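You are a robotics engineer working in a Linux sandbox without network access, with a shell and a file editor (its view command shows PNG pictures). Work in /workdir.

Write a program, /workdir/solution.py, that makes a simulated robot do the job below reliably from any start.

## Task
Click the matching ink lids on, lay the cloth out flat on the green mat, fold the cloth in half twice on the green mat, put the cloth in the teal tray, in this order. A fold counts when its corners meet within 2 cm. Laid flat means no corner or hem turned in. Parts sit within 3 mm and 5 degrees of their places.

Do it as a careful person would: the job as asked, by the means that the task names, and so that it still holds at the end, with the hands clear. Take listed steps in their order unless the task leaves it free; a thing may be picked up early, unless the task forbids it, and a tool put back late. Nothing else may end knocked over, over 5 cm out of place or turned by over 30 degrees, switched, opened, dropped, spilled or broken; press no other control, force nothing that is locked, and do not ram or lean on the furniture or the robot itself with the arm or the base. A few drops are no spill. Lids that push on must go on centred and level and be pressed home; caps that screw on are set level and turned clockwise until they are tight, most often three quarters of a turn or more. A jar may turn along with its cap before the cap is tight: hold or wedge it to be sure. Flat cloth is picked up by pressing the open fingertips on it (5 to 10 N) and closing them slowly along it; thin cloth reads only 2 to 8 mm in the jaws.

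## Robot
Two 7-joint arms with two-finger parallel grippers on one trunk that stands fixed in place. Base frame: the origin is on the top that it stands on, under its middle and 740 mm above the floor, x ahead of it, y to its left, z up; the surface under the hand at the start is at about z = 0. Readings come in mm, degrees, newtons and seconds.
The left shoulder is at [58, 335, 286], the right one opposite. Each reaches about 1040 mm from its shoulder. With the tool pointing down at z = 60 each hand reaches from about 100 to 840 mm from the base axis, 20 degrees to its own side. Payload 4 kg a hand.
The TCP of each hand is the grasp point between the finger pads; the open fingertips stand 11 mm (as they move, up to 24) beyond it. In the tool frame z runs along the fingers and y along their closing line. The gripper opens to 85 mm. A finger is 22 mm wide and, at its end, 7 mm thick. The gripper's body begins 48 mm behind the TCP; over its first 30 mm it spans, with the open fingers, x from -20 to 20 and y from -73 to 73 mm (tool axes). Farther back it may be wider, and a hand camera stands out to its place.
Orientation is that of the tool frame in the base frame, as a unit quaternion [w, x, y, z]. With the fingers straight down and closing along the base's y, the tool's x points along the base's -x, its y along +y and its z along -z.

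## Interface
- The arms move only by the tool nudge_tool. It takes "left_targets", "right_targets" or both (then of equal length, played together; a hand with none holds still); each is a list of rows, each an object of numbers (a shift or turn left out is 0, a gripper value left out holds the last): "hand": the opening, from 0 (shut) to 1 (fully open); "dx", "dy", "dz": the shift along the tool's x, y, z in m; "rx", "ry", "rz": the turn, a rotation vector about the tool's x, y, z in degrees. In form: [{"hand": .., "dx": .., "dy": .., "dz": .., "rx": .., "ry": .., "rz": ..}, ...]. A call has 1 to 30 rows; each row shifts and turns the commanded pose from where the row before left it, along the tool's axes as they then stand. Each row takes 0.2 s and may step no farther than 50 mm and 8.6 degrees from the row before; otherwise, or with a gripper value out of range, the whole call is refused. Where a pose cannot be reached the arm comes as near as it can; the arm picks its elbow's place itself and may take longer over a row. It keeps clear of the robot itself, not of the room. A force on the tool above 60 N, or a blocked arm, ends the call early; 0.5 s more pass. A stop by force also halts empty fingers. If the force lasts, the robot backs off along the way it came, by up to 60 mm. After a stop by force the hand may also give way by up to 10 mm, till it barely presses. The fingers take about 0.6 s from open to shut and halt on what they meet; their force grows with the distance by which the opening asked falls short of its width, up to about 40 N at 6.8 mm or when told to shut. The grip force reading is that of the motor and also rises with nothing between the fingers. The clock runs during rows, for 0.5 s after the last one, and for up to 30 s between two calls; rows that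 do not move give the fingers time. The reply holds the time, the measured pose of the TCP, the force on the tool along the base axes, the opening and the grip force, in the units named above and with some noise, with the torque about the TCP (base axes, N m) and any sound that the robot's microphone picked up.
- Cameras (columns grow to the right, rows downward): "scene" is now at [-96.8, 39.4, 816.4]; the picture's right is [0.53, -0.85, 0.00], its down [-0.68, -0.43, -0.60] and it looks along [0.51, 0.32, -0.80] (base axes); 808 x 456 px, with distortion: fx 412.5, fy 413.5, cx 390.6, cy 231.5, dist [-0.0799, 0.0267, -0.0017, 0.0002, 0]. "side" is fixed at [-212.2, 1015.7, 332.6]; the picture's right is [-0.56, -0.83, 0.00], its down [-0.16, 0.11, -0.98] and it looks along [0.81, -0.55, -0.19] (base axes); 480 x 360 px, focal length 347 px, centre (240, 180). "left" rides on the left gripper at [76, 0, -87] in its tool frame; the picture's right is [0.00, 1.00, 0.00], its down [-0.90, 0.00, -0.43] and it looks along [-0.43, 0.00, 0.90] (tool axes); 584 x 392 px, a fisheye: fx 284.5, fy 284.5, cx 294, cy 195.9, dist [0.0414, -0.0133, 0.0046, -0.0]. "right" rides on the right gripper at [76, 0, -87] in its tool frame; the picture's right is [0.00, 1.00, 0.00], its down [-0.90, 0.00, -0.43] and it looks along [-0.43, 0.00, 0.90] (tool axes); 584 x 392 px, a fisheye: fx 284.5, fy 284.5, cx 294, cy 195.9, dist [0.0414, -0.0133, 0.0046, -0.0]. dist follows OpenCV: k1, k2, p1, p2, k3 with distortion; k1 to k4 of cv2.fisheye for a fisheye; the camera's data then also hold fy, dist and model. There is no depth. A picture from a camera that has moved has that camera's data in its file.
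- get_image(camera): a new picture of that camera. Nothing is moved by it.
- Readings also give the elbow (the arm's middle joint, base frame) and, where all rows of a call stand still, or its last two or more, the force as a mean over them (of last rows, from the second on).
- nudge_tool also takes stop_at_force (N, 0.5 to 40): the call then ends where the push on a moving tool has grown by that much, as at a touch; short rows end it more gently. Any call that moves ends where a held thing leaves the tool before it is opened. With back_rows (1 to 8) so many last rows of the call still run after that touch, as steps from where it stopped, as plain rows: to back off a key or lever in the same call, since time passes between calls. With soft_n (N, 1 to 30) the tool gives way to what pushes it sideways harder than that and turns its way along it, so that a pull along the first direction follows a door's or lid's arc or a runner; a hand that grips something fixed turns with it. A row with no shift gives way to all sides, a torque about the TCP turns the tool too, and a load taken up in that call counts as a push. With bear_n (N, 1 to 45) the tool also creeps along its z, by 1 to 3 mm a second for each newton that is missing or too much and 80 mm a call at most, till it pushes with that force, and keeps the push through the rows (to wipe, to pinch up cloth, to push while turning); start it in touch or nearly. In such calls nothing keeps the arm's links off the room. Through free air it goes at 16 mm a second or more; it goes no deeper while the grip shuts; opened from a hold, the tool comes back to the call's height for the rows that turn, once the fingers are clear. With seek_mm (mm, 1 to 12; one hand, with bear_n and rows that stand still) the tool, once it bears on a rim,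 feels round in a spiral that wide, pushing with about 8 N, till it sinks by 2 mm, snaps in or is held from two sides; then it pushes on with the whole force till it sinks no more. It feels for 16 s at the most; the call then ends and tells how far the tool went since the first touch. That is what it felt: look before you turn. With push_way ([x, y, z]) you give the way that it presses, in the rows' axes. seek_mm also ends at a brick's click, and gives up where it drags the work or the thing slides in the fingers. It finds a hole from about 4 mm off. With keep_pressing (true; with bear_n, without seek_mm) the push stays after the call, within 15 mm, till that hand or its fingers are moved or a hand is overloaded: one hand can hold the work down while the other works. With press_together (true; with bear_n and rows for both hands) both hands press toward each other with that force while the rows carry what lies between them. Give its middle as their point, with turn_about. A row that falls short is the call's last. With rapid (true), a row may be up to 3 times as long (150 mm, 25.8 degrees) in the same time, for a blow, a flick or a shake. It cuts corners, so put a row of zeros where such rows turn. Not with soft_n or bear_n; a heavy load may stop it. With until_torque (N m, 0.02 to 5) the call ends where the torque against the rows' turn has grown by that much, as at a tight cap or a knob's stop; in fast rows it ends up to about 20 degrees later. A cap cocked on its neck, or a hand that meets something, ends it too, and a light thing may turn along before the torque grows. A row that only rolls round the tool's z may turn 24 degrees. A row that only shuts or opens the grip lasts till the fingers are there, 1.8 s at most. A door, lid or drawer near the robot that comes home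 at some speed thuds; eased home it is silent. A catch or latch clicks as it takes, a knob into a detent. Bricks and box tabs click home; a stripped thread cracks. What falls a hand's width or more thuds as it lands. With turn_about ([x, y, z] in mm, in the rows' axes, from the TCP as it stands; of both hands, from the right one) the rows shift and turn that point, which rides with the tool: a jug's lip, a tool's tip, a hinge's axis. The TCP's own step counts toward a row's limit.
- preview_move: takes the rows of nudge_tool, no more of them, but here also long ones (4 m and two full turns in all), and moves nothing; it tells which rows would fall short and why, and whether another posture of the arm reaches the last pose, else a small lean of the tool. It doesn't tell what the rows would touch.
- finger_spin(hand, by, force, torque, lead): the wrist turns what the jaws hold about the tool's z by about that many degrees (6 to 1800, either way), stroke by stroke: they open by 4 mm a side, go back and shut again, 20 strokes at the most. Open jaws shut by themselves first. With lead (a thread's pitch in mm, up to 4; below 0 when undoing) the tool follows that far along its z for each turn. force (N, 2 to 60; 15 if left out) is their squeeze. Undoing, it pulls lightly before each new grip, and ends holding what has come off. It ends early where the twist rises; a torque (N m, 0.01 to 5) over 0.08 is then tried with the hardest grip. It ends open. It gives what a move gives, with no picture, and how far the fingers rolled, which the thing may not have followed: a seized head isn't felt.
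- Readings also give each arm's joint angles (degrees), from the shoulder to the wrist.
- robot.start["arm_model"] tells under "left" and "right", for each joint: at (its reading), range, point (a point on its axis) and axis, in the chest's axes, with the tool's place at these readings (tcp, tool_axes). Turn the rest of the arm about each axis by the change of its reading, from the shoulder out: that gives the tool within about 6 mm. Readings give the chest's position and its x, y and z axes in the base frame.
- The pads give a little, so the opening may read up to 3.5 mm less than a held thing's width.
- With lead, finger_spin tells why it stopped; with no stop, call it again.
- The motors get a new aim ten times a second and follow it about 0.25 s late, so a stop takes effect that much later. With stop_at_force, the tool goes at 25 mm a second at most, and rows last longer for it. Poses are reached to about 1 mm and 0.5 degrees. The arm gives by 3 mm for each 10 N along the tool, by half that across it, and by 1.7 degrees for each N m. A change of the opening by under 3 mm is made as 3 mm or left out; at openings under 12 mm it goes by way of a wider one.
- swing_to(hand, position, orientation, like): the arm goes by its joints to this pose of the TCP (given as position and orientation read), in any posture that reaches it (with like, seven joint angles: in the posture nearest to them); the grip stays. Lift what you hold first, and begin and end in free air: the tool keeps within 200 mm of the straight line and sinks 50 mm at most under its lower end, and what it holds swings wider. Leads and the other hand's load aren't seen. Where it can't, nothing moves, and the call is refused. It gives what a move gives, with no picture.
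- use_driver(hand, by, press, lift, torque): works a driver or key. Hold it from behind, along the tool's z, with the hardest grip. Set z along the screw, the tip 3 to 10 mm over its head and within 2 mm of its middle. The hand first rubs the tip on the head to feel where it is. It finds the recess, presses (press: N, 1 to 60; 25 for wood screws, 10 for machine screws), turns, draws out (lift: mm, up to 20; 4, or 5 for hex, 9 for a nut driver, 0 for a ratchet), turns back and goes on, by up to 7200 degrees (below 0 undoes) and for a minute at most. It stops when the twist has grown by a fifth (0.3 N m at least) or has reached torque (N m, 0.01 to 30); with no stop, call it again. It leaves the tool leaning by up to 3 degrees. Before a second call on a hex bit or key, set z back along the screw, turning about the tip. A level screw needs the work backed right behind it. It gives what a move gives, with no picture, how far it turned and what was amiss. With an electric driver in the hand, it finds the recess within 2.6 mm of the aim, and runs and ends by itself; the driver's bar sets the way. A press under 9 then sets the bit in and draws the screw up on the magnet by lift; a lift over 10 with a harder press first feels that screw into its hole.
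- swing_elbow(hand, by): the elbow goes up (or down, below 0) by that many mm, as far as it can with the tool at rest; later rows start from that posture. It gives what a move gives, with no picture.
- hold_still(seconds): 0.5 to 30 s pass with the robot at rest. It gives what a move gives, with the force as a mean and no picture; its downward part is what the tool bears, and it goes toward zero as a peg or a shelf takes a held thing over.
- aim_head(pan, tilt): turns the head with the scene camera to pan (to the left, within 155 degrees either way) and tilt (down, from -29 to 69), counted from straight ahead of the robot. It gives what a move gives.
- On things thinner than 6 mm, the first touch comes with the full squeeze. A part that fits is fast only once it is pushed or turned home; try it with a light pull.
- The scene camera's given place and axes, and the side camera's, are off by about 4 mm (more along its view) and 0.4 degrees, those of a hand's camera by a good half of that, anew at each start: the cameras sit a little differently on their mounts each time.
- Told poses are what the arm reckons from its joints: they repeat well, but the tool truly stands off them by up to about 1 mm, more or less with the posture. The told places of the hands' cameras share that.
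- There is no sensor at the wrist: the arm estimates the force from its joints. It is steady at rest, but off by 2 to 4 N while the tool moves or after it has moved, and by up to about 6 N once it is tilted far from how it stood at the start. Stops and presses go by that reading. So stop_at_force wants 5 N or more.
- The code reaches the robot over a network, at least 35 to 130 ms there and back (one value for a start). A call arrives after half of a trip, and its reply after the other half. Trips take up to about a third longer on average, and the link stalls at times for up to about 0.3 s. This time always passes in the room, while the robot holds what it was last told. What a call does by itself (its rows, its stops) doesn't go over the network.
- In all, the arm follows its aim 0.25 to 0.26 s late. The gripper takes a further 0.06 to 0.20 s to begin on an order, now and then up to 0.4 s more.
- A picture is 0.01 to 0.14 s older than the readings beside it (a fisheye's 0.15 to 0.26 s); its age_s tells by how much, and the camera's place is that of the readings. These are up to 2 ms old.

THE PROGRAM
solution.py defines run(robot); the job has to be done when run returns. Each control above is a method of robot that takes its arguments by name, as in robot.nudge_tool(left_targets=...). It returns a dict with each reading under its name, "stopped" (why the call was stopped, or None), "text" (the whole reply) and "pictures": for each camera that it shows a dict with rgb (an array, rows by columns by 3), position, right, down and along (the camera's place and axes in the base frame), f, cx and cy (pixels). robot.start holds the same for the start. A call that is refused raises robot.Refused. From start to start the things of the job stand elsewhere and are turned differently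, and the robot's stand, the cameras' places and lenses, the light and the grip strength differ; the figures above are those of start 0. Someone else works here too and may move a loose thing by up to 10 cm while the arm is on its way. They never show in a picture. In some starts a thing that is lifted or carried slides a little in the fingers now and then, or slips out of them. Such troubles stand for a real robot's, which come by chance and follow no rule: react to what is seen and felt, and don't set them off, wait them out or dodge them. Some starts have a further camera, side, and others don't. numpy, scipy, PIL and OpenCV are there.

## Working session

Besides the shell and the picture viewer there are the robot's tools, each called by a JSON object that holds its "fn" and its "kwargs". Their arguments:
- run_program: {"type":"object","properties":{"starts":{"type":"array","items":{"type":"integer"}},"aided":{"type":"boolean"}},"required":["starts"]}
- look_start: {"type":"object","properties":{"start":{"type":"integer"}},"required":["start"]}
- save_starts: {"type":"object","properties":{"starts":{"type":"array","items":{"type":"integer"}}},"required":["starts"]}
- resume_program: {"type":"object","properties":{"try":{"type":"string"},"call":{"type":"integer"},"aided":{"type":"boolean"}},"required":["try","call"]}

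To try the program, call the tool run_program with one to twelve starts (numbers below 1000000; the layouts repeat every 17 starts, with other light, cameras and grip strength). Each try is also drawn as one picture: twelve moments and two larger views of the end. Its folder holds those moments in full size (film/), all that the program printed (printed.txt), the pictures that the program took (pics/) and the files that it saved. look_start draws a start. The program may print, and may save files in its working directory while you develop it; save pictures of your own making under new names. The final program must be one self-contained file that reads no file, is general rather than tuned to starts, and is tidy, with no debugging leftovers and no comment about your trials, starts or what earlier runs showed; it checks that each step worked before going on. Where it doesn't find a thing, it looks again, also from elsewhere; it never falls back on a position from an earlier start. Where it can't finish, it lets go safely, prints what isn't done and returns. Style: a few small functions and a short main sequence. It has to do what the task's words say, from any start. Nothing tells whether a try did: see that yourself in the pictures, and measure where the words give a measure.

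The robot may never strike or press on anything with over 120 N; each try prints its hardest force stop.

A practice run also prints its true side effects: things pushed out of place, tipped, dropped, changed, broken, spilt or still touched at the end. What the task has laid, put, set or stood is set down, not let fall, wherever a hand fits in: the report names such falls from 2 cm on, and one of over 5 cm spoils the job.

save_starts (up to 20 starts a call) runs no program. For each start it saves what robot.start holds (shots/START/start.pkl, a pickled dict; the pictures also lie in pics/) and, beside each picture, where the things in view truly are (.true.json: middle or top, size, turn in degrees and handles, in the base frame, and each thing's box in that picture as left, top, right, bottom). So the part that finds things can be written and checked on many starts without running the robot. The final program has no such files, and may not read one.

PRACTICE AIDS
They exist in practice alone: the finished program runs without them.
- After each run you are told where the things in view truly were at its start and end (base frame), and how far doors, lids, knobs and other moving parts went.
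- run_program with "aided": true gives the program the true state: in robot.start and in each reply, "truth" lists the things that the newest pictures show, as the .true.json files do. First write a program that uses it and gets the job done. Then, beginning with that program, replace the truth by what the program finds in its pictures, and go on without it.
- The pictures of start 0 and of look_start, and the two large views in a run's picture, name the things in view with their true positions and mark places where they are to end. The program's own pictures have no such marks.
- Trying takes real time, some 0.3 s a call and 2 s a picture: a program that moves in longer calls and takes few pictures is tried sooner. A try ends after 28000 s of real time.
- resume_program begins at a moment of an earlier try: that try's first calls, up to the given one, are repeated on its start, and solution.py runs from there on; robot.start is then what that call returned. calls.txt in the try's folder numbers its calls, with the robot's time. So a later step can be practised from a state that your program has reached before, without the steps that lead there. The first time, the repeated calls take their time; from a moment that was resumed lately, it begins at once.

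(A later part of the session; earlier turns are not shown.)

```bash
cd /workdir; cat dev/cloth.py
```

```text
# ---------------------------------------------------------------- looking round

CAMERA = (76, 0, -87)                        # a hand's camera, in the tool frame
PARKED = pose((330, -200), 220, 20)          # where the right hand waits
CLOTH = np.array([275., 312.])               # the cloth's sides, mm


def look_down(arms, xy, yaw, height):
    """A picture from the left hand's camera that has xy in the middle of its clear part."""
    for tilt in range(10, 60, 2):
        eye = np.r_[xy - height * np.tan(np.radians(tilt - 9.5)) * way(yaw), height]
        p = np.r_[eye - attitude(yaw, tilt).apply(CAMERA), yaw, tilt, 0]
        if reaches(L, p):
            break
    arms.raise_elbows()
    arms.insist({L: (p, 85), R: (PARKED, 85)})
    return arms.look(L)


def find_green(arms, name, near, z, sides):
    """Look for the mat or the tray near a place, then beside it, and measure it from above."""
    for aside in (0, 120, -120):
        far = look_down(arms, near + way(135) * aside, 45, 450)
        for picture in (far, None):
            rough = green_thing(picture or arms.look('scene'), near, z, sides)
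            close = rough and green_thing(look_down(arms, rough.middle, rough.yaw, 450), rough.middle, z, sides)
            if close:
                return close
    raise Trouble(f'the {name} cannot be found')


def find_edge(arms, mat):
    """How far to the left of the mat's middle the table ends: where the wood's colour stops."""
    view = View(look_down(arms, mat.at(60, 130), mat.yaw, 400), mat.at(60, 220), 200, 0)
    across = mat.size[1] / 2 + np.arange(8, 120)
    colour = np.median(view.at(view.blueness - view.redness, [[mat.at(a, b) for a in range(0, 140, 5)] for b in across]), axis=1)
    return across[np.argmax(colour[6:] - colour[:-6]) + 3]


def find_cloth(arms, mat, near, height=470, z=4):
    """Look for the cloth near a place, then elsewhere, till it is seen whole."""
    for xy in (near, mat.middle, mat.at(-300, -130), mat.at(0, -230), mat.at(-500, -100)):
        for _ in range(2):
            view = View(look_down(arms, xy, mat.yaw, height), xy, 300, z, 1.5)
            mask = cloth_mask(view, mat)
            if mask is None:
                break
            cloth = Cloth(view, mask)
            log('   cloth', mat.own(cloth.middle), f'{100 * cloth.area / CLOTH.prod():.0f}', cloth.whole, mat.own(cloth.corners()))  #DBG
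            if cloth.whole and gap(cloth.middle, xy) < 120:
                return cloth
            xy, height = cloth.middle, 500
    raise Trouble('the cloth cannot be found')


# ---------------------------------------------------------------- the block of ink pads

def find_block(arms, near):
    for aside in (0, 60, -60):
        ink = ink_things(look_down(arms, near + aside * way(135), 45, 400), LID_ON_PAD[1][1])
        if ink:
            return Frame(ink.middle, ink.yaw, BLOCK)
    raise Trouble('the block of ink pads cannot be found')


def move_block(arms, block, goal):
    """Take the block by its long sides and set it down with its middle at goal, turned as it was."""
    for _ in range(4):
        yaw = 20 + wrap(block.yaw - 20, 180)
        tilt = min(over(L, xy, 0, yaw)[4] for xy in (block.middle, goal))
        at = lambda xy, z, opening: (over(L, xy, z - sink(opening), yaw, tilt), opening)
        arms.go(L, at(block.middle, 70, 85))
        if arms.go(L, at(block.middle, 40, 85)) and arms.go(L, at(block.middle, 4, 85), step=5, stop_at_force=10):
            arms.go(L, at(block.middle, 3, 58), at(block.middle, 3, 58))
            arms.go(L, (arms.aim[L], 0))
            held = arms.aim[L]
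            shift = np.r_[goal - block.middle, 0, 0, 0, 0]
            if abs(arms.opening(L) - BLOCK[1]) < 6:
                arms.go(L, held + [0, 0, 8, 0, 0, 0], held + shift + [0, 0, 8, 0, 0, 0], step=20)
                arms.go(L, raised(arms.aim[L] - [0, 0, 11, 0, 0, 0], 0), step=2, stop_at_force=10)
        arms.go(L, (arms.aim[L], 85))
        arms.go(L, raised(arms.aim[L], 100))
        block = find_block(arms, goal)
        if gap(block.middle, goal) < 12:
            return block
    raise Trouble('the block of ink pads could not be moved')


def clear_mat(arms, mat, block, cloth):
    """If the block stands on the mat, set it beside it; returns where the block is then."""
    if mat.outside(rectangle(block.middle, block.yaw, *BLOCK)).min() > 5:
        return block
    spots = [mat.at(-mat.size[0] / 2 - a, b) for a in (125, 165) for b in (80, 110, 50)]
    return move_block(arms, block, max(spots, key=lambda xy: min(Frame(xy, block.yaw, BLOCK).outside(cloth.outline).min(), 50)))


# ---------------------------------------------------------------- handling cloth

PRESS = {L: 9, R: 14}                        # how far the fingertips are aimed into what they press on, mm
WALL = -325                                  # the hands stay to the left of this, in the mat's axes


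def sink(opening):
    """How much higher the fingertips stand when open than when shut."""
    return 13 * (opening / 85) ** 2.4


def over(hand, xy, z, yaw, tilt=0, roll=0):
    """The pose with the shut fingertips' lowest edge at xy, z, as near that tilt as the arm reaches."""
    poses = (pose(xy, z + 11 * abs(np.sin(np.radians(t))), yaw, t, roll) for t in sorted(range(-60, 75), key=lambda t: abs(t - tilt)))
    return next((p for p in poses if reaches(hand, p)), pose(xy, z, yaw, 30))


def turned_to(xy, z, turn, opening):
    """The pose of a tool so turned that has the lowest corner of its fingertips at xy, z."""
    low = np.abs(turn.as_matrix()[2, :2]) @ (11, opening / 2 + 6)
    yaw, pitch, roll = turn.as_euler('ZYX', degrees=True)
    return pose(xy, z + low - sink(opening), yaw, -pitch, wrap(roll - 180))


def leaning(hand, xy, z, yaw, opening=0, least=0):
    """The goal with the fingertips at xy, z, the tool leaning away from the shoulder as far as the reach asks."""
    axis = np.r_[way((45 if least else heading(xy - SHOULDER[hand][:2])) - 90), 0]
    for lean in range(least, 80):
        p = turned_to(xy, z, Rotation.from_rotvec(axis * lean, degrees=True) * attitude(yaw, 0), opening)
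        if np.linalg.norm(wrist(hand, p)) <= REACH[1]:
            break
    return p, opening


def held(hand, xy, z, bar, splay=0, lean=0, opening=0):
    """The goal with the fingertips' lowest corner at xy, z: tilted along the bar, then leant about it as the reach asks."""
    for angle in sorted(range(-70, 70), key=lambda angle: abs(angle - lean)) + [lean]:
        turn = Rotation.from_rotvec(np.r_[way(bar), 0] * -angle, degrees=True) * attitude(bar, splay)
        p = turned_to(xy, z, turn, opening)
        if reaches(hand, p):
            break
    return p, opening


class Grip:
    """The fingertips of one hand on the cloth: where they meet, with which yaw and tilt, and from which opening."""

    def __init__(self, hand, xy, yaw, tilt=0, opening=50, floor=2):
        self.hand, self.xy, self.yaw, self.opening, self.floor = hand, xy, yaw, opening, floor
        self.tilt = over(hand, xy, floor - 15, yaw, tilt)[4]

    def at(self, z, opening=0, shift=0, roll=0):
        """The goal that has the fingertips so high above the floor, and shifted so far."""
        return over(self.hand, self.xy + shift, self.floor + z - sink(opening), self.yaw, self.tilt, roll), opening

    def closing(self, share, z=None):
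        """The goal with this share of the opening left, pressing unless a height is given."""
        return self.at(z or -PRESS[self.hand], share * self.opening if share > 0.25 else 0)


def pinch(arms, grips):
    """Press the open fingertips on the cloth and close them along it; true if all hands hold cloth."""
    at = lambda share, z=None: {g.hand: g.closing(share, z) for g in grips}
    if arms.halted(at(1, 110), at(1, 50)) or arms.halted(at(1, 14), at(1), step=25):
        return False
    log('NOTE', [arms.reading[g.hand + '_force'] for g in grips])  #DBG
    arms.insist(*map(at, np.linspace(0.9, 0, 10)))
    log('GRIP', [(arms.opening(g.hand), g.tilt) for g in grips])  #DBG
    return holds_cloth(arms, grips)


def holds_cloth(arms, grips):
    return all(1 < arms.opening(g.hand) < 20 for g in grips)


def unpinch(arms, grips):
    """Undo a pinch: press down, open the fingertips along the cloth and lift them."""
    stages = [{g.hand: g.closing(share) for g in grips} for share in np.linspace(0.3, 1, 8)]
    if not arms.halted({g.hand: g.closing(0) for g in grips}, step=15):
        arms.insist(stages[0])
        arms.move(*stages[1:])
    let_go(arms, [g.hand for g in grips], grips[0].opening)


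def let_go(arms, hands, opening):
    arms.insist({hand: (arms.aim[hand], opening) for hand in hands})
    arms.insist({hand: raised(arms.aim[hand], 130) for hand in hands}, step=30)


def drag(arms, mat, strokes):
    """Slide the cloth under the shut fingertips; strokes has a start and a shift for each hand used."""
    grips = {}
    for hand, (start, shift) in strokes.items():
        yaw = mat.yaw if len(strokes) > 1 else heading(start - SHOULDER[hand][:2])
        grips[Grip(hand, start, yaw, over(hand, start + shift, -4, yaw)[4], floor=0)] = shift
    at = lambda share, z: {g.hand: g.at(z + 2 * (mat.outside(g.xy + share * shift) < 5), 0, share * shift) for g, shift in grips.items()}
    if not (arms.halted(at(0, 110), at(0, 45)) or arms.halted(at(0, 8), at(0, -0.5), step=20)):
        arms.move(*(at(share, -0.5) for share in (0.25, 0.5, 0.75, 1)), step=10)
    arms.insist({hand: raised(arms.aim[hand], 80) for hand in strokes})


# ---------------------------------------------------------------- laying the cloth out

def off_block(xy, yaw, block):
    """The place nearest xy at which the open fingers don't touch the block."""
    while block.outside(rectangle(xy, yaw, 22, 66)).min() < 6:
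        xy = xy + 2 * unit(xy - block.at(np.clip(block.own(xy)[0], -80, 80), 0))
    return xy


def facing(cloth, mat, ends):
    """The way that a side of the cloth faces, as the nearest of the mat's own axes."""
    out = way(heading(ends[1] - ends[0]) + 90)
    a, b = mat.axes @ out * np.sign(out @ (np.mean(ends, 0) - cloth.middle))
    return np.array([np.sign(a), 0] if abs(a) > abs(b) else [0, np.sign(b)])


def clear_grip(mat, block, hand, xy, yaw, tilt):
    """A grip near xy that keeps the fingers off the block and the wrist off the wall."""
    a, b = mat.own(off_block(xy, yaw, block))
    xy = mat.at(a, max(b, WALL))
    for turn in np.linspace(wrap(yaw - mat.yaw), 0, 10):
        grip = Grip(hand, xy, mat.yaw + turn, tilt, P['opening'], 2 * (mat.outside(xy) < 0))
        if mat.own((wrist(hand, grip.at(0)[0]) + SHOULDER[hand])[:2])[1] > WALL - 1:
            break
    return grip


def spread(arms, mat, block, ends, out, span):
    """Take the cloth at the ends of a side, let it hang and draw it out flat the way that side faces.

    A side that runs along the mat is drawn across the mat; one that runs across it, along the free table beside it.
    """
    along = np.abs(out[::-1])
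    ends = dict(zip((R, L), sorted(ends, key=lambda xy: mat.own(xy) @ along)))
    turn = wrap(heading(ends[L] - ends[R]) - heading(along @ mat.axes))
    lane = np.clip(mat.own(rectangle(block.middle, block.yaw, *BLOCK))[:, 1].min() - 175, -180, -140)
    finish = {(0, 1): (span / 2 - 145, 165), (0, -1): (span / 2 - 145, -190), (-1, 0): (-520, lane), (1, 0): (-230, lane)}[tuple(out)]
    place = lambda hand, back, span: mat.at(*(finish - back * out + (1 if hand == L else -1) * span / 2 * along))
    yaws = {R: mat.yaw, L: mat.yaw + 45 * along[1]}
    tilts = {hand: over(hand, place(hand, 0, span), -10, yaws[hand], 15 * along[0])[4] for hand in yaws}
    grips = [clear_grip(mat, block, hand, xy, yaws[hand] + turn, min(tilts[hand], P['tilt'])) for hand, xy in ends.items()]
    hang = lambda back, z, span: {hand: over(hand, place(hand, back, span), z, yaws[hand], tilts[hand]) for hand in yaws}
    if not pinch(arms, grips):
        return let_go(arms, yaws, 50)
    slack = min(max(gap(*ends.values()), 170), span)
    apart = (slack - gap(*ends.values())) / 2 * unit(ends[L] - ends[R])
    arms.move({g.hand: g.at(130, 0, apart if g.hand == L else -apart) for g in grips}, step=35)
    if not holds_cloth(arms, grips):
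        log('NOTE lost at first lift')  #DBG
        arms.insist({g.hand: g.at(15) for g in grips}, step=25)
        return let_go(arms, yaws, 50)
    arms.insist(hang(200, 325, slack), hang(320, 325, slack), step=35)
    if not arms.move(hang(320, 325, span), step=4, stop_at_force=7):
        span = gap(arms.tip(L), arms.tip(R)) - 25
    log('SPAN', span)  #DBG
    arms.raise_elbows()
    arms.insist(hang(300, 270, span), hang(90, 55, span), hang(0, 12, span), step=30)
    unpinch(arms, [Grip(hand, place(hand, 0, span), yaws[hand], tilts[hand], P['release'], 2 * (out[1] > 0)) for hand in yaws])


def best_side(cloth, mat, last):
    """The side to take next: with square corners, in reach, and not the one that was just held."""
    corners = cloth.corners()

    def merit(ends):
        out = facing(cloth, mat, ends)
        reach = min(over(R, xy, -10, mat.yaw)[4] for xy in ends) <= 55 and mat.own(ends)[:, 1].min() > WALL - 30
        worth = sum(map(cloth.squareness, ends)) + 0.15 * abs(out[1]) - 0.3 * (out @ last > 0) + 2 * reach
        log('   side', out, np.array([cloth.squareness(e) * 100 for e in ends]), gap(*ends), round(worth, 2))  #DBG
        return worth

    return max((corners[[i - 1, i]] for i in range(4)), key=merit)


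def flat_frame(cloth, mat):
    """The rectangle that the cloth would cover if its straight hems stayed where they are."""
    def misfit(p):
        outside = Frame(p[:2], p[2], size).outside(cloth.outline[::3])
        return np.sum(np.maximum(outside - 2, 0) / 3 - 1 / (1 + (outside / 4) ** 2))

    around = Frame.round(cloth.outline, mat.yaw)
    size = CLOTH if around.size[0] < 296 else CLOTH[::-1]
    fits = [optimize.minimize(misfit, np.r_[around.at(*(size - around.size) / 2 * sign), around.yaw], method='Powell')
            for sign in product((-1, 1), repeat=2)]
    best = min(fits, key=lambda fit: fit.fun).x
    return Frame(best[:2], best[2], size)


def flaws(cloth, frame):
    """Where the outline falls short of the flat cloth's: by how much, the place and the way out; worst first."""
    found = []
    for a, b in product((-1, 0, 1), repeat=2):
        if a or b:
            ideal, outward = frame.at(*frame.size / 2 * (a, b)), unit(np.array([a, b]) @ frame.axes)
            edge = cloth.outline[gap(cloth.outline, ideal).argmin()]
            found.append(((ideal - edge) @ outward - 3 * abs(a * b), edge, outward))
    return sorted(found, key=lambda flaw: -flaw[0])


def lies_flat(cloth):
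    """Whether the outline is four straight hems of their full lengths."""
    corners = cloth.corners()
    sides = gap(corners, np.roll(corners, 1, 0))
    short = min((np.tile(size, 2) - sides).max() for size in (CLOTH, CLOTH[::-1]))
    bent = max(abs(cv2.pointPolygonTest(np.float32(corners), tuple(map(float, xy)), True)) for xy in cloth.outline[::3])
    log('   flat?', sides, short, bent)  #DBG
    return short < 14 and bent < 11


def place_for(frame, mat):
    """Where on the mat the flat cloth belongs: at its near right corner, which both hands reach best."""
    return Frame(mat.at(*(frame.size - mat.size) / 2 + (22, 20)), mat.yaw, frame.size)


def in_place(cloth, mat):
    own = mat.own(cloth.corners())
    return mat.outside(cloth.outline).max() < -5 and np.sort(own[:, 0])[1] < -145


def pull_onto_mat(arms, mat, cloth, frame):
    """Pull the cloth to its place by the side that faces that way; a hem tucked under behind rolls out."""
    goal = place_for(frame, mat)
    a, b = mat.own(goal.middle) - mat.own(frame.middle)
    if abs(b) > 0.7 * abs(a) or abs(a) < 15:
        places = {hand: (frame.size / 2 - 18) * (end, np.sign(b)) for hand, end in ((R, -1), (L, 1))}
        tips = {hand: cloth.outline[gap(cloth.outline, frame.at(*place * 1.2)).argmin()] for hand, place in places.items()}
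        drag(arms, mat, {hand: (cloth.within(tips[hand], 22), goal.at(*place) - frame.at(*place)) for hand, place in places.items()})
    else:
        edge = cloth.outline[gap(cloth.outline, frame.at(np.sign(a) * frame.size[0] / 2, 0)).argmin()]
        drag(arms, mat, {L: (cloth.within(edge, 14), np.array([a, b]) @ mat.axes)})


def smooth(arms, mat, cloth):
    """Pull the cloth to its place and stroke out what falls short, for as long as that helps."""
    worst = np.inf
    for _ in range(P['rounds']):
        flat = lies_flat(cloth)
        if cloth.area < 0.62 * CLOTH.prod() or mat.outside(cloth.middle) > 0 or flat and in_place(cloth, mat):
            break
        frame = flat_frame(cloth, mat)
        found = flaws(cloth, frame)
        log('FLAWS', mat.own(frame.middle), frame.yaw - mat.yaw, frame.size, [(round(f[0]), frame.own(frame.middle + f[2]).round().astype(int).tolist()) for f in found])  #DBG
        if flat or gap(frame.middle, place_for(frame, mat).middle) > 40:
            pull_onto_mat(arms, mat, cloth, frame)
        elif found[0][0] > worst - 2:
            break
        else:
            worst = found[0][0]
            for short, edge, outward in found[:2]:
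                if short > max(5, worst / 2):
                    drag(arms, mat, {L: (edge - 14 * outward, (short + 6) * outward)})
        cloth = find_cloth(arms, mat, mat.middle)
    return cloth


def lay_flat(arms, mat, block, cloth):
    out = np.zeros(2)
    for _ in range(P['passes']):
        if cloth.area < 0.42 * CLOTH.prod():
            side = cloth.horns()
            ends, span = [cloth.within(end, 22) for end in side], 230
            out = facing(cloth, mat, side)
        else:
            side = best_side(cloth, mat, out)
            out = facing(cloth, mat, side)
            along = unit(side[1] - side[0])
            inward = way(heading(along) + 90)
            ends = side + P['inset'] * inward + [18 * along, -18 * along]
            span = CLOTH[int(gap(*side) > 290)] - 36 - P['slack']
        log('PASS', out, [mat.own(e).round().tolist() for e in ends])  #DBG
        spread(arms, mat, block, ends, out, span)
        cloth = smooth(arms, mat, find_cloth(arms, mat, mat.at(-10, 50 * out[1]) if out[1] else mat.at(-390, -170)))
        if lies_flat(cloth) and in_place(cloth, mat):
            return cloth
    raise Trouble('the cloth does not lie flat')


# ---------------------------------------------------------------- folding

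def peek(arms, what):  #DBG
    if P.get('peek'): arms.look('side'); report(arms, 'PEEK ' + what)  #DBG


def report(arms, what):  #DBG
    if 'cloth' not in arms.truth: return log(what)  #DBG
    k, m = np.array(arms.truth['cloth']['own_corners'], float), Frame(np.array(arms.truth['green mat']['top'][:2]), 45, (380, 360))  #DBG
    d = gap(k[:, None], k[None]); pairs = min(((d[0, 1], d[2, 3]), (d[0, 3], d[1, 2])), key=max)  #DBG
    log(what, np.c_[m.own(k[:, :2]), k[:, 2]].round().astype(int).tolist(), 'pairs', np.array(pairs).round(), 'all', round(d.max()), 'open', arms.truth['cloth']['lies_open'])  #DBG


def fold_first(arms, mat, cloth):
    """Lift the cloth by its midline, so that its halves hang together, and lay it down with the crease on the left."""
    flat = Frame.round(cloth.outline, mat.yaw)
    corners = cloth.corners()
    near, far = corners[np.argsort(flat.own(corners)[:, 0])].reshape(2, 2, 2).mean(1)
    grips = [Grip(R, near + P['in1R'] * way(flat.yaw), flat.yaw, 38), Grip(L, far - P['in1L'] * way(flat.yaw), flat.yaw, 10)]
    drop, hem = flat.size[1] / 2 - 27, 32 - mat.size[1] / 2
    at = lambda b, z, lean=0, opening=0: {g.hand: held(g.hand, mat.at(mat.own(g.xy)[0], b), z, mat.yaw, g.tilt, lean, opening) for g in grips}
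    if not pinch(arms, grips):
        return unpinch(arms, grips)
    arms.insist({g.hand: g.at(drop + 35) for g in grips}, at(hem - 22, drop + 25), step=30)
    peek(arms, 'hang1')  #DBG
    arms.insist(at(hem - 15, drop + 8), at(hem + 25, drop - 10, 10), at(hem + drop - 45, 50, 25),
                at(hem + drop - 10, 16, 35), at(hem + drop, 8, 35), step=16)
    arms.insist(at(hem + drop, 8, 35, 18))
    arms.insist(at(hem + drop + 18, 30, 35, 18), at(hem + drop + 18, 120, 10, 18), step=15)


def on_crease(xy, z, bar, opening=0):
    """The goal for the left hand at a crease that runs along bar, with the cloth to its right."""
    return {L: held(L, xy, z, bar, 0, 15, opening)}


def take_crease(arms, xy, bar):
    """Close the fingertips on a crease, just above the mat, so that they hold all layers."""
    arms.move(*(on_crease(xy, z, bar, 44) for z in (110, 40, 5)), step=25)
    arms.insist(*(on_crease(xy, z, bar, opening) for z, opening in ((5, 36), (5, 28), (6, 20), (7, 0), (7, 0))))
    log('GRIP', arms.opening(L))  #DBG
    return arms.opening(L) > 1


def tow(arms, mat, frame, hitch, turn, b, z):
    """Draw the lying cloth round a bend, like a trailer, till the place that is held is at b; returns that place."""
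    arm, ahead, inward = gap(hitch, frame.middle), heading(hitch - frame.middle), np.sign(turn) * 90
    length = arm + frame.size @ frame.size / 12 / arm
    place = lambda t, radius: hitch + length * (way(ahead + t) - way(ahead)) - radius * (way(ahead + t + inward) - way(ahead + inward))
    radius = np.interp(b, [mat.own(place(turn, r))[1] for r in (20, 400)], (20, 400))
    log('NOTE tow', radius, length, mat.own(place(turn, radius)))  #DBG
    arms.insist(*(on_crease(place(t, radius), z, frame.yaw + t) for t in np.linspace(0, turn, 13)), step=25)
    return place(turn, radius)


def tow_to_edge(arms, mat, strip, edge):
    """Turn the strip across the mat, so that its left end juts over the table's edge."""
    hitch, bar = strip.at(*strip.size / 2 - (22, 8)), mat.yaw + 90
    if take_crease(arms, hitch, strip.yaw):
        hitch = tow(arms, mat, strip, hitch, bar - strip.yaw, edge + 6, 10)
        arms.insist(on_crease(hitch, 10, bar, 20))
        arms.insist(on_crease(hitch + 10 * way(bar + 90), 40, bar, 20), step=15)
    let_go(arms, [L], 20)


def edgewise(xy, z, bar, lean, opening=0):
    """The goal for the left hand with the middle of its fingertips at xy, z, leant so far to the left of bar."""
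    yaw, pitch, roll = (Rotation.from_rotvec(np.r_[way(bar), 0] * -lean, degrees=True) * attitude(bar, 15)).as_euler('ZYX', degrees=True)
    return {L: (pose(xy, z, yaw, -pitch, wrap(roll - 180)), opening)}


def fold_second(arms, mat, strip, length, edge):
    """Take both layers of the jutting end by their faces and turn it over like a page."""
    out = way(strip.yaw + 90)
    right = strip.at(strip.size[0] / 2 - P['grip2'], -strip.size[1] / 2)
    along = lambda b: right + out * (b - mat.own(right)[1]) / (out @ mat.axes[1])
    at = lambda b, z=0, opening=38, lean=85: edgewise(along(b), z, strip.yaw, lean, opening)
    arms.move(at(edge + 55, 150, lean=40), at(edge + 50, 40), at(edge + 45), at(edge + 14))
    arms.move(at(edge - 12), step=2, stop_at_force=6)
    touched = mat.own(arms.tip(L)[:2])[1]
    log('NOTE touch', touched, edge, arms.reading[L + '_force'], arms.reading['stopped'])  #DBG
    start = along(touched + 6)
    right = right + (touched + P['tipoff'] - edge) * out
    depth = length - gap(start, right)
    goal = right + (depth + P['short']) * out
    arms.insist(at(touched + 6), *(at(touched + 6, 0, opening) for opening in (25, 15, 0, 0)))
    log('GRIP', arms.opening(L), 'depth', depth)  #DBG
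    if arms.opening(L) < 1:
        arms.move(at(edge + 50), at(edge + 55, 150, lean=40))
        return
    page = lambda t: edgewise(goal + (start - goal) * (1 + np.cos(np.pi * t)) / 2, P['z2'] * t + P['apex'] * length * np.sin(np.pi * t), strip.yaw, 85 - (85 + P['lean2']) * t)
    arms.insist(*map(page, np.linspace(0, 1, 13)[1:]), step=18)
    peek(arms, 'over')  #DBG
    if P.get('peek2'): arms.look(L)  #DBG
    arms.insist(edgewise(goal, P['z2'], strip.yaw, -P['lean2'], 18))
    peek(arms, 'opened')  #DBG
    if P.get('peek2'): arms.look(L)  #DBG
    arms.insist(edgewise(goal - 25 * out, 22, strip.yaw, -P['lean2'], 18), edgewise(goal - 30 * out, 120, strip.yaw, -30, 18), step=15)


def is_folded(cloth, times):
    """Whether the outline is the rectangle of the cloth folded so often."""
    corners = cloth.corners()
    sides = gap(corners, np.roll(corners, 1, 0))
    sizes = [size / (2, times) for size in (CLOTH, CLOTH[::-1])]
    off = min((sides - np.tile(np.roll(size, i), 2) for size in sizes for i in (0, 1)), key=lambda d: np.abs(d).max())
    bent = max(abs(cv2.pointPolygonTest(np.float32(corners), tuple(map(float, xy)), True)) for xy in cloth.outline[::3])
    log('VERDICT', times, sides, off, bent, gap(corners[0], corners[2]) - gap(corners[1], corners[3]), cloth.area / CLOTH.prod() * 100)  #DBG
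    return np.abs(off).max() < 25 and bent < 20


# ---------------------------------------------------------------- into the tray

def slide_into_tray(arms, mat, tray, packet):
    """Take the packet by its second crease and draw it, lying, over the rim like a sledge."""
    nose, bar = packet.at(0, packet.size[1] / 2 - 8), tray.yaw - 90
    if not take_crease(arms, nose, packet.yaw):
        return let_go(arms, [L], 44)
    tow(arms, mat, packet, nose, bar - packet.yaw, mat.own(tray.middle)[1], 18)
    at = lambda a, z, opening=0: on_crease(tray.at(a, 0), z, bar, opening)
    arms.insist(at(-170, 30), at(-140, 48), step=20)
    peek(arms, 'rim')  #DBG
    arms.insist(at(-40, 48), at(15, 35), at(38, 16), step=15)
    arms.insist(at(38, 16, 20))
    arms.insist(at(50, 35, 20), at(45, 100, 20), step=12)
```

```bash
cd /workdir; cat dev/m2.py; echo ------; cat dev/w7.py; echo ------; cat dev/w9.py; echo -----; cat dev/stage.py; echo ----; cat dev/story.py; echo; cat dev/load.py
```

```text
P = {}
def run(robot):
    arms = Arms(robot)
    pick = lambda *v: v[arms.rng.integers(len(v))]
    P.update(passes=6, rounds=6, inset=18, opening=46, slack=17, tilt=25, release=60, peek=True, in1R=20, in1L=14, in2R=15, in2L=28)
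    P['show'] = ()
    log('PARAM', P)
    try:
        mat = find_green(arms, 'mat', way(45) * 850, 2, (300, 460))
        tray = find_green(arms, 'tray', mat.at(300, 0), 26, (170, 270))
        block = find_block(arms, mat.at(-260, 70))
        cloth = find_cloth(arms, mat, mat.at(-300, -130), 430, 8)
        block = clear_mat(arms, mat, block, cloth)
        cloth = lay_flat(arms, mat, block, cloth)
        report(arms, 'STAGE FLAT')
        fold_first(arms, mat, cloth)
        strip = find_cloth(arms, mat, mat.at(-90, 0), 400, 6)
        report(arms, 'STAGE STRIP')
        arms.look('side')
        if not is_folded(strip, 1): raise Trouble('strip')
        fold_second(arms, mat, strip)
        packet = find_cloth(arms, mat, mat.at(-90, 30), 330, 8)
        report(arms, 'STAGE PACKET')
        arms.look('side')
        if not is_folded(packet, 2): raise Trouble('packet')
        slide_into_tray(arms, mat, tray, packet)
        look_down(arms, tray.middle, mat.yaw, 400)
        report(arms, 'STAGE TRAY')
    except Trouble as t:
        log('FAILED', t)
------


P = dict(peek=True, in1R=20, in1L=14, tipoff=0)
def run(robot):
    arms = Arms(robot); arms.look('scene')
    mat = find_green(arms, 'mat', way(45) * 850, 2, (300, 460))
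    tray = find_green(arms, 'tray', mat.at(300, 0), 26, (170, 270))
    edge = find_edge(arms, mat)
    cloth = find_cloth(arms, mat, mat.at(-30, -80), 400, 6)
    report(arms, 'STAGE STRIP'); is_folded(cloth, 1)
    strip = Frame.round(cloth.outline, mat.yaw)
    tow_to_edge(arms, mat, strip, edge)
    cloth = find_cloth(arms, mat, mat.at(-70, 90), 400, 6)
    report(arms, 'STAGE TOWED')
    fold_second(arms, mat, Frame.round(cloth.outline, mat.yaw), strip.size[0], edge)
    cloth = find_cloth(arms, mat, mat.at(-70, 40), 330, 8)
    report(arms, 'STAGE PACKET'); is_folded(cloth, 2)
    slide_into_tray(arms, mat, tray, Frame.round(cloth.outline, mat.yaw))
    look_down(arms, tray.middle, mat.yaw, 400)
    report(arms, 'STAGE TRAY'); arms.look('side')
------


P = dict(peek=True)
def slide(arms, mat, cloth, frame, side, b):
    """Slide the cloth by two places on one side till that side is at b."""
    shift = (b - mat.own(frame.at(0, side * frame.size[1] / 2))[1]) * mat.axes[1]
    strokes = {}
    for hand, end in ((R, -1), (L, 1)):
        ideal = frame.at(*frame.size / 2 * (end, side))
        tucked = gap(cloth.outline, ideal).min() > 9
        strokes[hand] = (frame.at(*(frame.size / 2 - (65 if tucked else 25, 28)) * (end, side)), shift)
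    drag(arms, mat, strokes)

def run(robot):
    arms = Arms(robot); arms.look('scene')
    mat = Frame(np.array(arms.truth['green mat']['top'][:2]), 45, (380, 360))
    for side, b in ((-1, -235), (1, 232), (-1, -160)):
        cloth = find_cloth(arms, mat, mat.middle)
        report(arms, 'STAGE')
        slide(arms, mat, cloth, flat_frame(cloth, mat), side, b)
    cloth = find_cloth(arms, mat, mat.middle)
    report(arms, 'STAGE')
-----
# python3 dev/stage.py RUN SIZE 'from-regex' 'to-regex' [starts] : one row per start, looks between two log marks (last occurrence of from)
import pickle,cv2,numpy as np,sys,glob,re
sys.path.insert(0,'/workdir/dev'); from geo import project
from top import top
run,S,a,b=sys.argv[1],int(sys.argv[2]),sys.argv[3],sys.argv[4]
dirs=[f'runs/{run}_start{s}' for s in sys.argv[5].split(',')] if len(sys.argv)>5 and sys.argv[5]!='-' else sorted(glob.glob(f'runs/{run}_*'),key=lambda d:int(d.split('start')[1]))
half=int(sys.argv[6]) if len(sys.argv)>6 else 190
back=int(sys.argv[7]) if len(sys.argv)>7 else 1
def crop(f):
    pic,truth,rd=pickle.load(open(f,'rb')); c=truth['cloth']
    if f.endswith(('left.pkl','right.pkl')):
        if pic['position'][2]>300: return cv2.resize(top(f,half,2*half/S),(S,S))
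        im=pic['rgb'][:,:,::-1].copy(); uv=project(pic,np.array(c['own_corners'],float))
        for i,q in enumerate(uv):
            if np.all(np.abs(q)<2000): pt=tuple(q.round().astype(int).tolist()); cv2.circle(im,pt,1,(0,0,255),-1)
        im=cv2.resize(im[110:350,174:414] if pic['position'][2]<190 else im[0:392,98:490],(S,S),interpolation=cv2.INTER_CUBIC)
    else:
        uv=project(pic,np.array(c['own_corners']+[c['centre']],float)); m=uv[-1]
        rr=max(np.abs(uv-m).max()*1.3,55); s=S/(2*rr)
        im=cv2.warpAffine(pic['rgb'][:,:,::-1],np.array([[s,0,S/2-s*m[0]],[0,s,S/2-s*m[1]]]),(S,S),flags=cv2.INTER_CUBIC)
        for i,q in enumerate(uv[:4]):
            pt=tuple(((q-m)*s+S/2).astype(int).tolist()); cv2.circle(im,pt,2,(0,0,255),-1); cv2.putText(im,str(i),(pt[0]+4,pt[1]),0,0.45,(0,0,255),1)
    cv2.putText(im,f.split('/')[1][9:]+' '+f.split('look')[1][:-4],(4,14),0,0.45,(0,255,255),1); return im
rows=[]
for d in dirs:
    ls=open(d+'/log.txt').read().split('\n'); st=[i for i,l in enumerate(ls) if re.match(a,l)]
    if not st: continue
    i=st[0]; j=next((k for k in range(i+1,len(ls)) if re.match(b,ls[k])),len(ls))
    pics=[(k,m) for k,l in enumerate(ls) for m in [re.match(r'\[(\d+)\] picture (\w+)',l)] if m]
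    pre=[m for k,m in pics if k<i]
    sel=(pre[-back:] if back else [])+[m for k,m in pics if i<=k<=j]
    rows.append([crop(f'{d}/look{int(m.group(1)):03d}_{m.group(2)}.pkl') for m in sel])
W=1800//S; n=min(max(map(len,rows)),W); per=max(1,W//n); blank=rows[0][0]*0
rows=[r[k:k+n] for r in rows for k in range(0,max(len(r),1),n)]
rows=[r+[blank]*(n-len(r)) for r in rows]
while len(rows)%per: rows.append([blank]*n)
cv2.imwrite('/tmp/a.png',np.vstack([np.hstack(sum(rows[i:i+per],[])) for i in range(0,len(rows),per)]))
----
# python3 dev/story.py RUN : short account of each start
import sys,glob,re,ast,numpy as np
for d in sorted(glob.glob(f'runs/{sys.argv[1]}_*'),key=lambda d:int(d.split('start')[1])):
    if len(sys.argv)>2 and d.split('start')[1] not in sys.argv[2].split(','): continue
    out=[];last=None;n=0
    for l in open(d+'/log.txt'):
        m=re.match(r'\[(\d+)\]',l)
        if m: n=m.group(1)
        if l.startswith('PARAM'): P=ast.literal_eval(l[6:]); out.append(' '.join(f'{k}={v if not isinstance(v,list) else str(v[-1]).replace(" ","")}' for k,v in P.items() if k in P.get('show',P))+'\n   ')
        elif 'picture left' in l and '[[' in l:
            m=re.search(r'(\[\[.*\]\]) (\S+) (\S+)',l); last=np.array(eval(m.group(1)))
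        elif l.startswith('   cloth'): out.append(f"{n}:{l.split(']')[1].split()[0]}")
        elif l.startswith('PASS'): out.append('P'+{'[-1.0, 0.0]':'-a','[1.0, 0.0]':'+a','[0.0, 1.0]':'+b','[0.0, -1.0]':'-b'}[re.match(r'PASS (\[.*?\])',l).group(1).replace('-0.0','0.0')])
        elif l.startswith('GRIP'): out.append('g'+'/'.join(re.findall(r'(?:GRIP |\[\(|, \()([\d.]+)',l)))
        elif 'left the tool' in l: out.append('SLIP')
        elif 'leant' in l or 'blocked' in l or '60 N' in l and 'passed' in l: out.append('KNOCK@'+n)
        elif l.startswith('STAGE') or l.startswith('FAILED'):
            out.append(l.strip().replace('STAGE ','\n    ').replace(', ',',').replace('.0',''))
    print(d.split('_')[1],' '.join(out))

import os,glob,json,sys
os.chdir('/tmp')
exec(''.join(open('/workdir/dev/'+f).read() for f in ('core.py','vision.py','lids.py','table.py','cloth.py')))
os.chdir('/workdir')
```

```bash
cd /workdir; cat dev/vision.py dev/lids.py; cat dev/m1.py
```

```text
# ---------------------------------------------------------------- seeing

HUES = {'red': (-28, 28, 0.28), 'green': (-143, -100, 0.12), 'blue': (115, 185, 0.12),
        'mat': (-178, -143, 0.2), 'wood': (-100, -32, 0.17)}   # from, to, least saturation


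def project(picture, points):
    """The pixels at which a picture shows these points; NaN for those behind the camera."""
    rays = np.asarray(points, float) - picture['position']
    x, y, z = (rays @ np.asarray(picture[axis]) for axis in ('right', 'down', 'along'))
    k = list(picture.get('dist', [0] * 5))
    z = np.where(z > 1, z, np.nan)
    if picture.get('model') == 'fisheye':
        r = np.hypot(x, y) + 1e-9
        t = np.arctan2(r, z)
        scale = t * np.polyval([*k[3::-1], 1], t * t) / r
        u, v = x * scale, y * scale
    else:
        x, y = x / z, y / z
        r2 = np.where(x * x + y * y < 3, x * x + y * y, np.nan)
        scale = np.polyval([k[4], k[1], k[0], 1], r2)
        u = x * scale + 2 * k[2] * x * y + k[3] * (r2 + 2 * x * x)
        v = y * scale + 2 * k[3] * x * y + k[2] * (r2 + 2 * y * y)
    return picture['cx'] + picture['f'] * u, picture['cy'] + picture.get('fy', picture['f']) * v


class View:
    """A picture redrawn as a map of the level plane at height z, round a centre."""

    def __init__(self, picture, centre, half, z, grain=1.0):
        self.eye, self.z, self.grain = np.asarray(picture['position'], float), z, grain
        self.origin = np.asarray(centre[:2], float) - half
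        ticks = np.arange(0, 2 * half, grain)
        self.xy = self.origin + np.dstack(np.meshgrid(ticks, ticks))
        u, v = project(picture, np.dstack([self.xy, np.full(self.xy.shape[:2], z)]))
        u, v = (np.nan_to_num(c, nan=-9).astype(np.float32) for c in (u, v))
        rgb = cv2.GaussianBlur(picture['rgb'].astype(np.float32), (0, 0), 0.6)
        self.rgb = cv2.remap(rgb, u, v, cv2.INTER_LINEAR)
        self.seen = (u > 1) & (v > 1) & (u < rgb.shape[1] - 2) & (v < rgb.shape[0] - 2)
        if picture.get('model') == 'fisheye':
            du, dv = (u - picture['cx']) / picture['f'], (v - picture['cy']) / picture['f']
            self.seen &= (np.hypot(du, dv) < 1.03) & ((dv < 0.11) | ((abs(du) < 0.28) & (dv < 0.5)))
        r, self.light, b = np.moveaxis(np.log(self.rgb + 4), 2, 0)
        self.redness, self.blueness = r - self.light, b - self.light

    def coloured(self, name):
        low, high, least = HUES[name]
        hue = np.degrees(np.arctan2(self.blueness, self.redness))
        return (self.seen & ((hue - low) % 360 < high - low) & (self.rgb.max(2) > 25)
                & (np.hypot(self.redness, self.blueness) > least))

    def disc(self, diameter):
        return cv2.getStructuringElement(cv2.MORPH_ELLIPSE, (int(diameter / self.grain) | 1,) * 2)

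    def tidied(self, mask, bridge, least):
        """The mask without gaps under bridge mm and without parts thinner than least mm."""
        mask = cv2.morphologyEx(mask.astype(np.uint8), cv2.MORPH_CLOSE, self.disc(bridge))
        return cv2.morphologyEx(mask, cv2.MORPH_OPEN, self.disc(least)) > 0

    def blobs(self, mask, smallest, largest):
        """The connected parts of a mask whose area in square mm is in the range, large ones first."""
        labels, count = ndimage.label(mask)
        areas = np.bincount(labels.ravel(), minlength=count + 1) * self.grain ** 2
        return [labels == i for i in np.argsort(-areas) if i and smallest <= areas[i] <= largest]

    def at(self, mask, xy):
        """The values of a map at these places."""
        col, line = np.moveaxis((np.asarray(xy) - self.origin) / self.grain, -1, 0)
        return ndimage.map_coordinates(mask.astype(np.float32), [np.atleast_1d(line), np.atleast_1d(col)], order=1)

    def drawn(self, xy, z):
        """Where the map shows a point that is at height z."""
        return self.eye[:2] + (xy - self.eye[:2]) * (self.eye[2] - self.z) / (self.eye[2] - z)

    def inside(self, points):
        """How far each place of the map lies within the hull of the points, in mm."""
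        hull = cv2.convexHull(np.float32(points))[:, 0]
        sides = np.roll(hull, -1, 0) - hull
        inward = sides[:, ::-1] * [-1, 1] / (np.linalg.norm(sides, axis=1, keepdims=True) + 1e-9)
        return (self.xy @ inward.T - (hull * inward).sum(1)).min(2)


def rectangle(centre, yaw, length, width):
    return np.array([centre + a * length / 2 * way(yaw) + b * width / 2 * way(yaw + 90)
                     for a, b in ((1, 1), (-1, 1), (-1, -1), (1, -1))])


# ---------------------------------------------------------------- the ink lids

COLOURS = ('red', 'green', 'blue')
LID = ((39, 0), (39, 16))                    # outlines as squares: side and height, mm
PAD = ((39, 10), (39, 17), (29, 25.5))
LID_ON_PAD = ((39, 10), (39, 33))
BLOCK = (190, 56)
PAD_PITCH = 65
PAD_RISE = 17                                # a seated lid is this much higher than a lying one


class Ink:
    """The places of the pads and of the loose lids, by colour."""

    def __init__(self, pads, lids):
        self.pads, self.lids = pads, lids
        first, last = max(combinations(pads.values(), 2), key=lambda ends: gap(*ends))
        self.middle, self.yaw = (first + last) / 2, heading(last - first)

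    def from_block(self, points):
        """How far points lie outside the block, in mm; below 0 on it."""
        over = np.abs((points - self.middle) @ np.array([way(self.yaw), way(self.yaw + 90)]).T) - (95, 28)
        return over.max(-1)

    def room(self, points, colour):
        """How near the points come to the block or to a lid of another colour."""
        others = [gap(points, xy).min() - 24 for c, xy in self.lids.items() if c != colour]
        return min([self.from_block(points).min(), *others])


def colour_spots(view, colour):
    """The middle of each patch of an ink colour, and how clearly it shows the dark rim of a pad."""
    lines = cv2.morphologyEx(np.log(view.rgb.max(2) + 4), cv2.MORPH_BLACKHAT, view.disc(11))
    patches = view.blobs(view.tidied(view.tidied(view.coloured(colour), 1, 3), 7, 13), 450, 4200)
    inner = lambda middle: gap(view.xy, middle) < 17
    middles = [view.xy[patch].mean(0) for patch in patches]
    return [(middle, np.percentile(lines[inner(middle)], 92)) for middle in middles]


def row_misfit(spots):
    """How far three spots are from being the row of pads, in mm."""
    first, middle, last = min(((a, b, c) for i in range(3) for a, b, c in [np.roll(spots, i, 0)]),
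                              key=lambda r: gap((r[0] + r[2]) / 2, r[1]))
    return gap((first + last) / 2, middle) + abs(gap(first, last) - 2 * PAD_PITCH) / 2


def ink_things(picture, z=17):
    """The pads and lids that a picture shows, or None if it doesn't show the row of pads."""
    view = View(picture, (450, 350), 400, z, 1.5)
    spots = [colour_spots(view, colour) for colour in COLOURS]
    cost = lambda three: row_misfit([s[0] for s in three]) - 10 * min(sum(s[1] for s in three), 1)
    pads = min(product(*spots), key=cost, default=None)
    if pads is None or row_misfit([s[0] for s in pads]) > 14:
        return None
    lids = {colour: min((s for s in found if s is not pad), key=lambda s: gap(s[0], pad[0]))[0]
            for colour, found, pad in zip(COLOURS, spots, pads) if len(found) > 1}
    return Ink({colour: pad[0] for colour, pad in zip(COLOURS, pads)}, lids)


def fit_square(picture, colour, near, shape):
    """Place and yaw of the thing of this colour and shape that a close picture shows near a place."""
    view = View(picture, near, 60, shape[-1][1], 1.0)
    patches = view.blobs(view.tidied(view.coloured(colour), 7, 9), 500, 4200)
    if not patches:
        return None
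    patch = view.inside(view.xy[min(patches, key=lambda p: gap(view.xy[p].mean(0), near))]) > -0.5
    other = np.any([view.coloured(name) for name in HUES if name != colour], 0)
    votes = patch * 1.0 - (other & ~patch) - 0.15 * ~patch

    def cover(p):
        corners = [view.drawn(rectangle(p[:2], p[2], side, side), z) for side, z in shape]
        return np.clip(view.inside(np.vstack(corners)) / 1.5 + 0.5, 0, 1)

    loss = lambda p: -(cover(p) * votes).sum()
    start = min((np.r_[view.xy[patch].mean(0), yaw] for yaw in range(0, 90, 10)), key=loss)
    best = optimize.minimize(loss, start, method='Nelder-Mead', options={
        'initial_simplex': start + np.vstack([np.zeros(3), np.diag([3, 3, 6])]), 'xatol': 0.1, 'fatol': 0.2}).x
    covered = cover(best) > 0.5
    fit_square.q = ((covered & patch).sum() / covered.sum(), (covered & patch).sum() / patch.sum(), view.seen[covered].mean())  #DBG
    log('   fit', colour, best, np.round(fit_square.q, 2).tolist())  #DBG
    whole = view.seen[covered].mean() > 0.97 and (covered & patch).sum() > 0.5 * covered.sum()
    return (best[:2], best[2]) if whole else None


def find_ink(arms, colour=None):
    """Look for the pads, and for the lid of a colour, from one place after another."""
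    found = None
    for xy, z, yaw in (((450, 420), 260, 20), ((470, 300), 280, -10), ((400, 480), 230, 50)):
        arms.go(L, raised(arms.aim[L], 130), pose(xy, z, yaw))
        for camera in ('scene', L):
            ink = ink_things(arms.look(camera))
            log('   ink', ink and (np.round(list(ink.pads.values())).tolist(), {c: np.round(v).tolist() for c, v in ink.lids.items()}))  #DBG
            if ink and colour in (None, *ink.lids):
                return ink
            found = ink or found
    if not found:
        raise Trouble('the ink pads cannot be found')
    return found


def raised(p, z):
    return np.array([*p[:2], max(p[2], z), *p[3:]])


def lid_pose(xy, rise, yaw, tilt):
    """The pose of a hand that holds a lid whose foot is at the height rise."""
    return pose(xy, rise + 10 + 11 * abs(np.sin(np.radians(tilt))), yaw, tilt, beyond=15)


def lid_grasp(ink, colour, xy, yaws):
    """The yaw at the lid, the yaw at its pad and the tilt for both: in reach, with room for the fingers."""
    options = []
    for yaw, pad_yaw in product(yaws, (ink.yaw, ink.yaw + 180)):
        fingers = np.vstack([rectangle(xy + side * way(yaw + 90), yaw, 22, 9) for side in (-31, 31)])
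        tilt = next((t for t in range(0, -36, -1) if reaches(L, lid_pose(xy, 0, yaw, t))
                     and reaches(L, lid_pose(ink.pads[colour], PAD_RISE, pad_yaw, t))), None)
        if tilt is not None:
            tight = max(0, 5 - ink.room(fingers, colour))
            options.append((3 * tight - tilt + 0.05 * (abs(wrap(yaw - 20)) + abs(wrap(pad_yaw - 20))), yaw, pad_yaw, tilt))
    if not options:
        raise Trouble(f'the {colour} lid lies out of reach')
    return min(options)[1:]


def close_look(arms, colour, shape, xy, yaw, tilt):
    """Hover short of a place and fit the square thing there, from a second spot if need be."""
    for back, aside in ((42, 0), (30, 20), (55, -20)):
        if not arms.go(L, lid_pose(xy - back * way(yaw) + aside * way(yaw + 90), 45, yaw, tilt)):
            raise Trouble(f'the hand was stopped near the {colour} lid or pad')
        found = fit_square(arms.look(L), colour, xy, shape)
        if found:
            return found
    raise Trouble(f'the {colour} lid or pad is no longer where it was')


def pick_lid(arms, ink, colour):
    """Take the lid by two sides; returns the yaw and tilt with which it goes on its pad."""
    xy = ink.lids.get(colour, ink.pads[colour])
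    rise = 20 if ink.from_block(xy) < -5 else 0
    shape = [(side, z + rise) for side, z in LID]
    yaw, _, tilt = lid_grasp(ink, colour, xy, [heading(xy - SHOULDER[L][:2])])
    arms.go(L, (lid_pose(xy, 90, yaw, tilt), 52))
    for _ in range(4):
        seen, turn = close_look(arms, colour, shape, xy, yaw, tilt)
        better, pad_yaw, tilt = lid_grasp(ink, colour, seen, turn + 90 * np.arange(4))
        steady = gap(seen, xy) < 8 and abs(wrap(better - yaw)) < 8
        xy, yaw = seen, better
        if steady:
            break
    arms.go(L, lid_pose(xy, rise + 24, yaw, tilt))
    if not arms.go(L, lid_pose(xy, rise, yaw, tilt), step=5, stop_at_force=9):
        arms.go(L, arms.aim[L] + [0, 0, 2, 0, 0, 0])
    arms.go(L, (arms.aim[L], 0))
    if not holds_lid(arms):
        raise Trouble(f'the {colour} lid was missed')
    return pad_yaw, tilt


def holds_lid(arms):
    return 35 < arms.opening(L) < 43


def carry_lid(arms, xy, yaw, tilt):
    """Carry the lid low, just clear of the other things."""
    above = lid_pose(xy, 45, yaw, tilt)
    arms.go(L, raised(arms.aim[L], above[2]), above, step=30)
    if not holds_lid(arms):
        raise Trouble('a lid slipped from the fingers')


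def press_lid(arms, xy, yaw, tilt):
    """Lower the lid onto its pad, feel for the fit and press; true if it clicked home."""
    arms.go(L, lid_pose(xy, 38, yaw, tilt), lid_pose(xy, PAD_RISE + 13, yaw, tilt), step=15)
    arms.heard = ''
    arms.go(L, lid_pose(xy, PAD_RISE - 3, yaw, tilt), step=2, stop_at_force=6)
    downward = attitude(yaw, tilt).inv().apply([0, 0, -1]).tolist()
    entered = lambda: arms.pose(L)[2] < lid_pose(xy, PAD_RISE + 5, yaw, tilt)[2]
    plain, seek = {}, {'seek_mm': 6}
    for manner in (plain, seek, plain) if entered() or 'snap' in arms.heard else (seek, plain):
        arms.nudge({L: [{}] * 8}, bear_n=20, push_way=downward, **manner)
        arms.ease(L)
        if 'snap' in arms.heard:
            return True
    return False


def set_lid_aside(arms, ink, colour, yaw, tilt):
    """Put the lid down on a free spot beside the block, where it settles level."""
    spots = [ink.middle + a * way(ink.yaw) + b * way(ink.yaw + 90) for a in (0, -50, 50) for b in (-75, 75)]
    spot = max(spots, key=lambda xy: (reaches(L, lid_pose(xy, 0, yaw, tilt)), wrap(heading(xy - ink.middle) - 45) > 0,
                                      ink.room(xy[None], colour)))
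    carry_lid(arms, spot, yaw, tilt)
    arms.go(L, lid_pose(spot, 0, yaw, tilt), step=5, stop_at_force=6)


def put_lid_on(arms, colour):
    ink = find_ink(arms, colour)
    yaw, tilt = pick_lid(arms, ink, colour)
    pad = ink.pads[colour]
    try:
        for _ in range(2):
            carry_lid(arms, pad - 42 * way(yaw), yaw, tilt)
            pad, turn = close_look(arms, colour, PAD, pad, yaw, tilt)
            yaw += wrap(turn - yaw, 90)
            if holds_lid(arms) and press_lid(arms, pad, yaw, tilt):
                return
        raise Trouble(f'the {colour} lid did not click')
    except Trouble:
        if holds_lid(arms):
            set_lid_aside(arms, ink, colour, yaw, tilt)
        raise


def let_go_of_lid(arms):
    arms.go(L, (arms.aim[L], 54))
    arms.go(L, raised(arms.aim[L], 100))


def put_lids_on(arms):
    for colour in COLOURS:
        for tries_left in range(5, -1, -1):
            try:
                put_lid_on(arms, colour)
                break
            except Trouble as trouble:
                log('TROUBLE', trouble)  #DBG
                if not tries_left:
                    raise
            finally:
                let_go_of_lid(arms)
    return find_ink(arms)


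P = {}
def run(robot):
    arms = Arms(robot)
    pick = lambda *v: v[arms.rng.integers(len(v))]
    P.update(passes=5, rounds=6, inset=18, opening=46, slack=17, tilt=25, release=60, peek=True,
             inset1=pick(22, 36, 48), bite1=pick(28, 32), brush1=pick(11, 13), aside=pick(0, 12, 22), bite2=pick(33, 38), brush2=pick(13, 15), bite3=58, lay=pick(135, 122))
    P['show'] = ('inset1', 'bite1', 'brush1', 'aside', 'bite2', 'brush2', 'lay')
    log('PARAM', P)
    try:
        mat = find_green(arms, 'mat', 2, (300, 460))
        block = find_block(arms, mat.at(-260, 70))
        cloth = find_cloth(arms, mat, mat.at(-300, -130), 430, 8)
        block = clear_mat(arms, mat, block, cloth)
        cloth = lay_flat(arms, mat, block, cloth)
        report(arms, 'STAGE FLAT')
        fold_first(arms, mat, cloth)
        strip = find_cloth(arms, mat, mat.at(-20, 70), 400, 6)
        report(arms, 'STAGE STRIP')
        arms.look('side')
        fold_second(arms, mat, strip)
        packet = find_cloth(arms, mat, mat.at(-90, 70), 330, 8)
        report(arms, 'STAGE PACKET')
        arms.look('scene')
        tray = green_thing(look_down(arms, mat.at(320, 40), mat.yaw, 400), mat.at(320, 40), 26, (170, 270))
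        move_to_tray(arms, mat, tray, packet)
        look_down(arms, tray.middle, mat.yaw, 400)
        report(arms, 'STAGE TRAY')
    except Trouble as t:
        log('FAILED', t)
```

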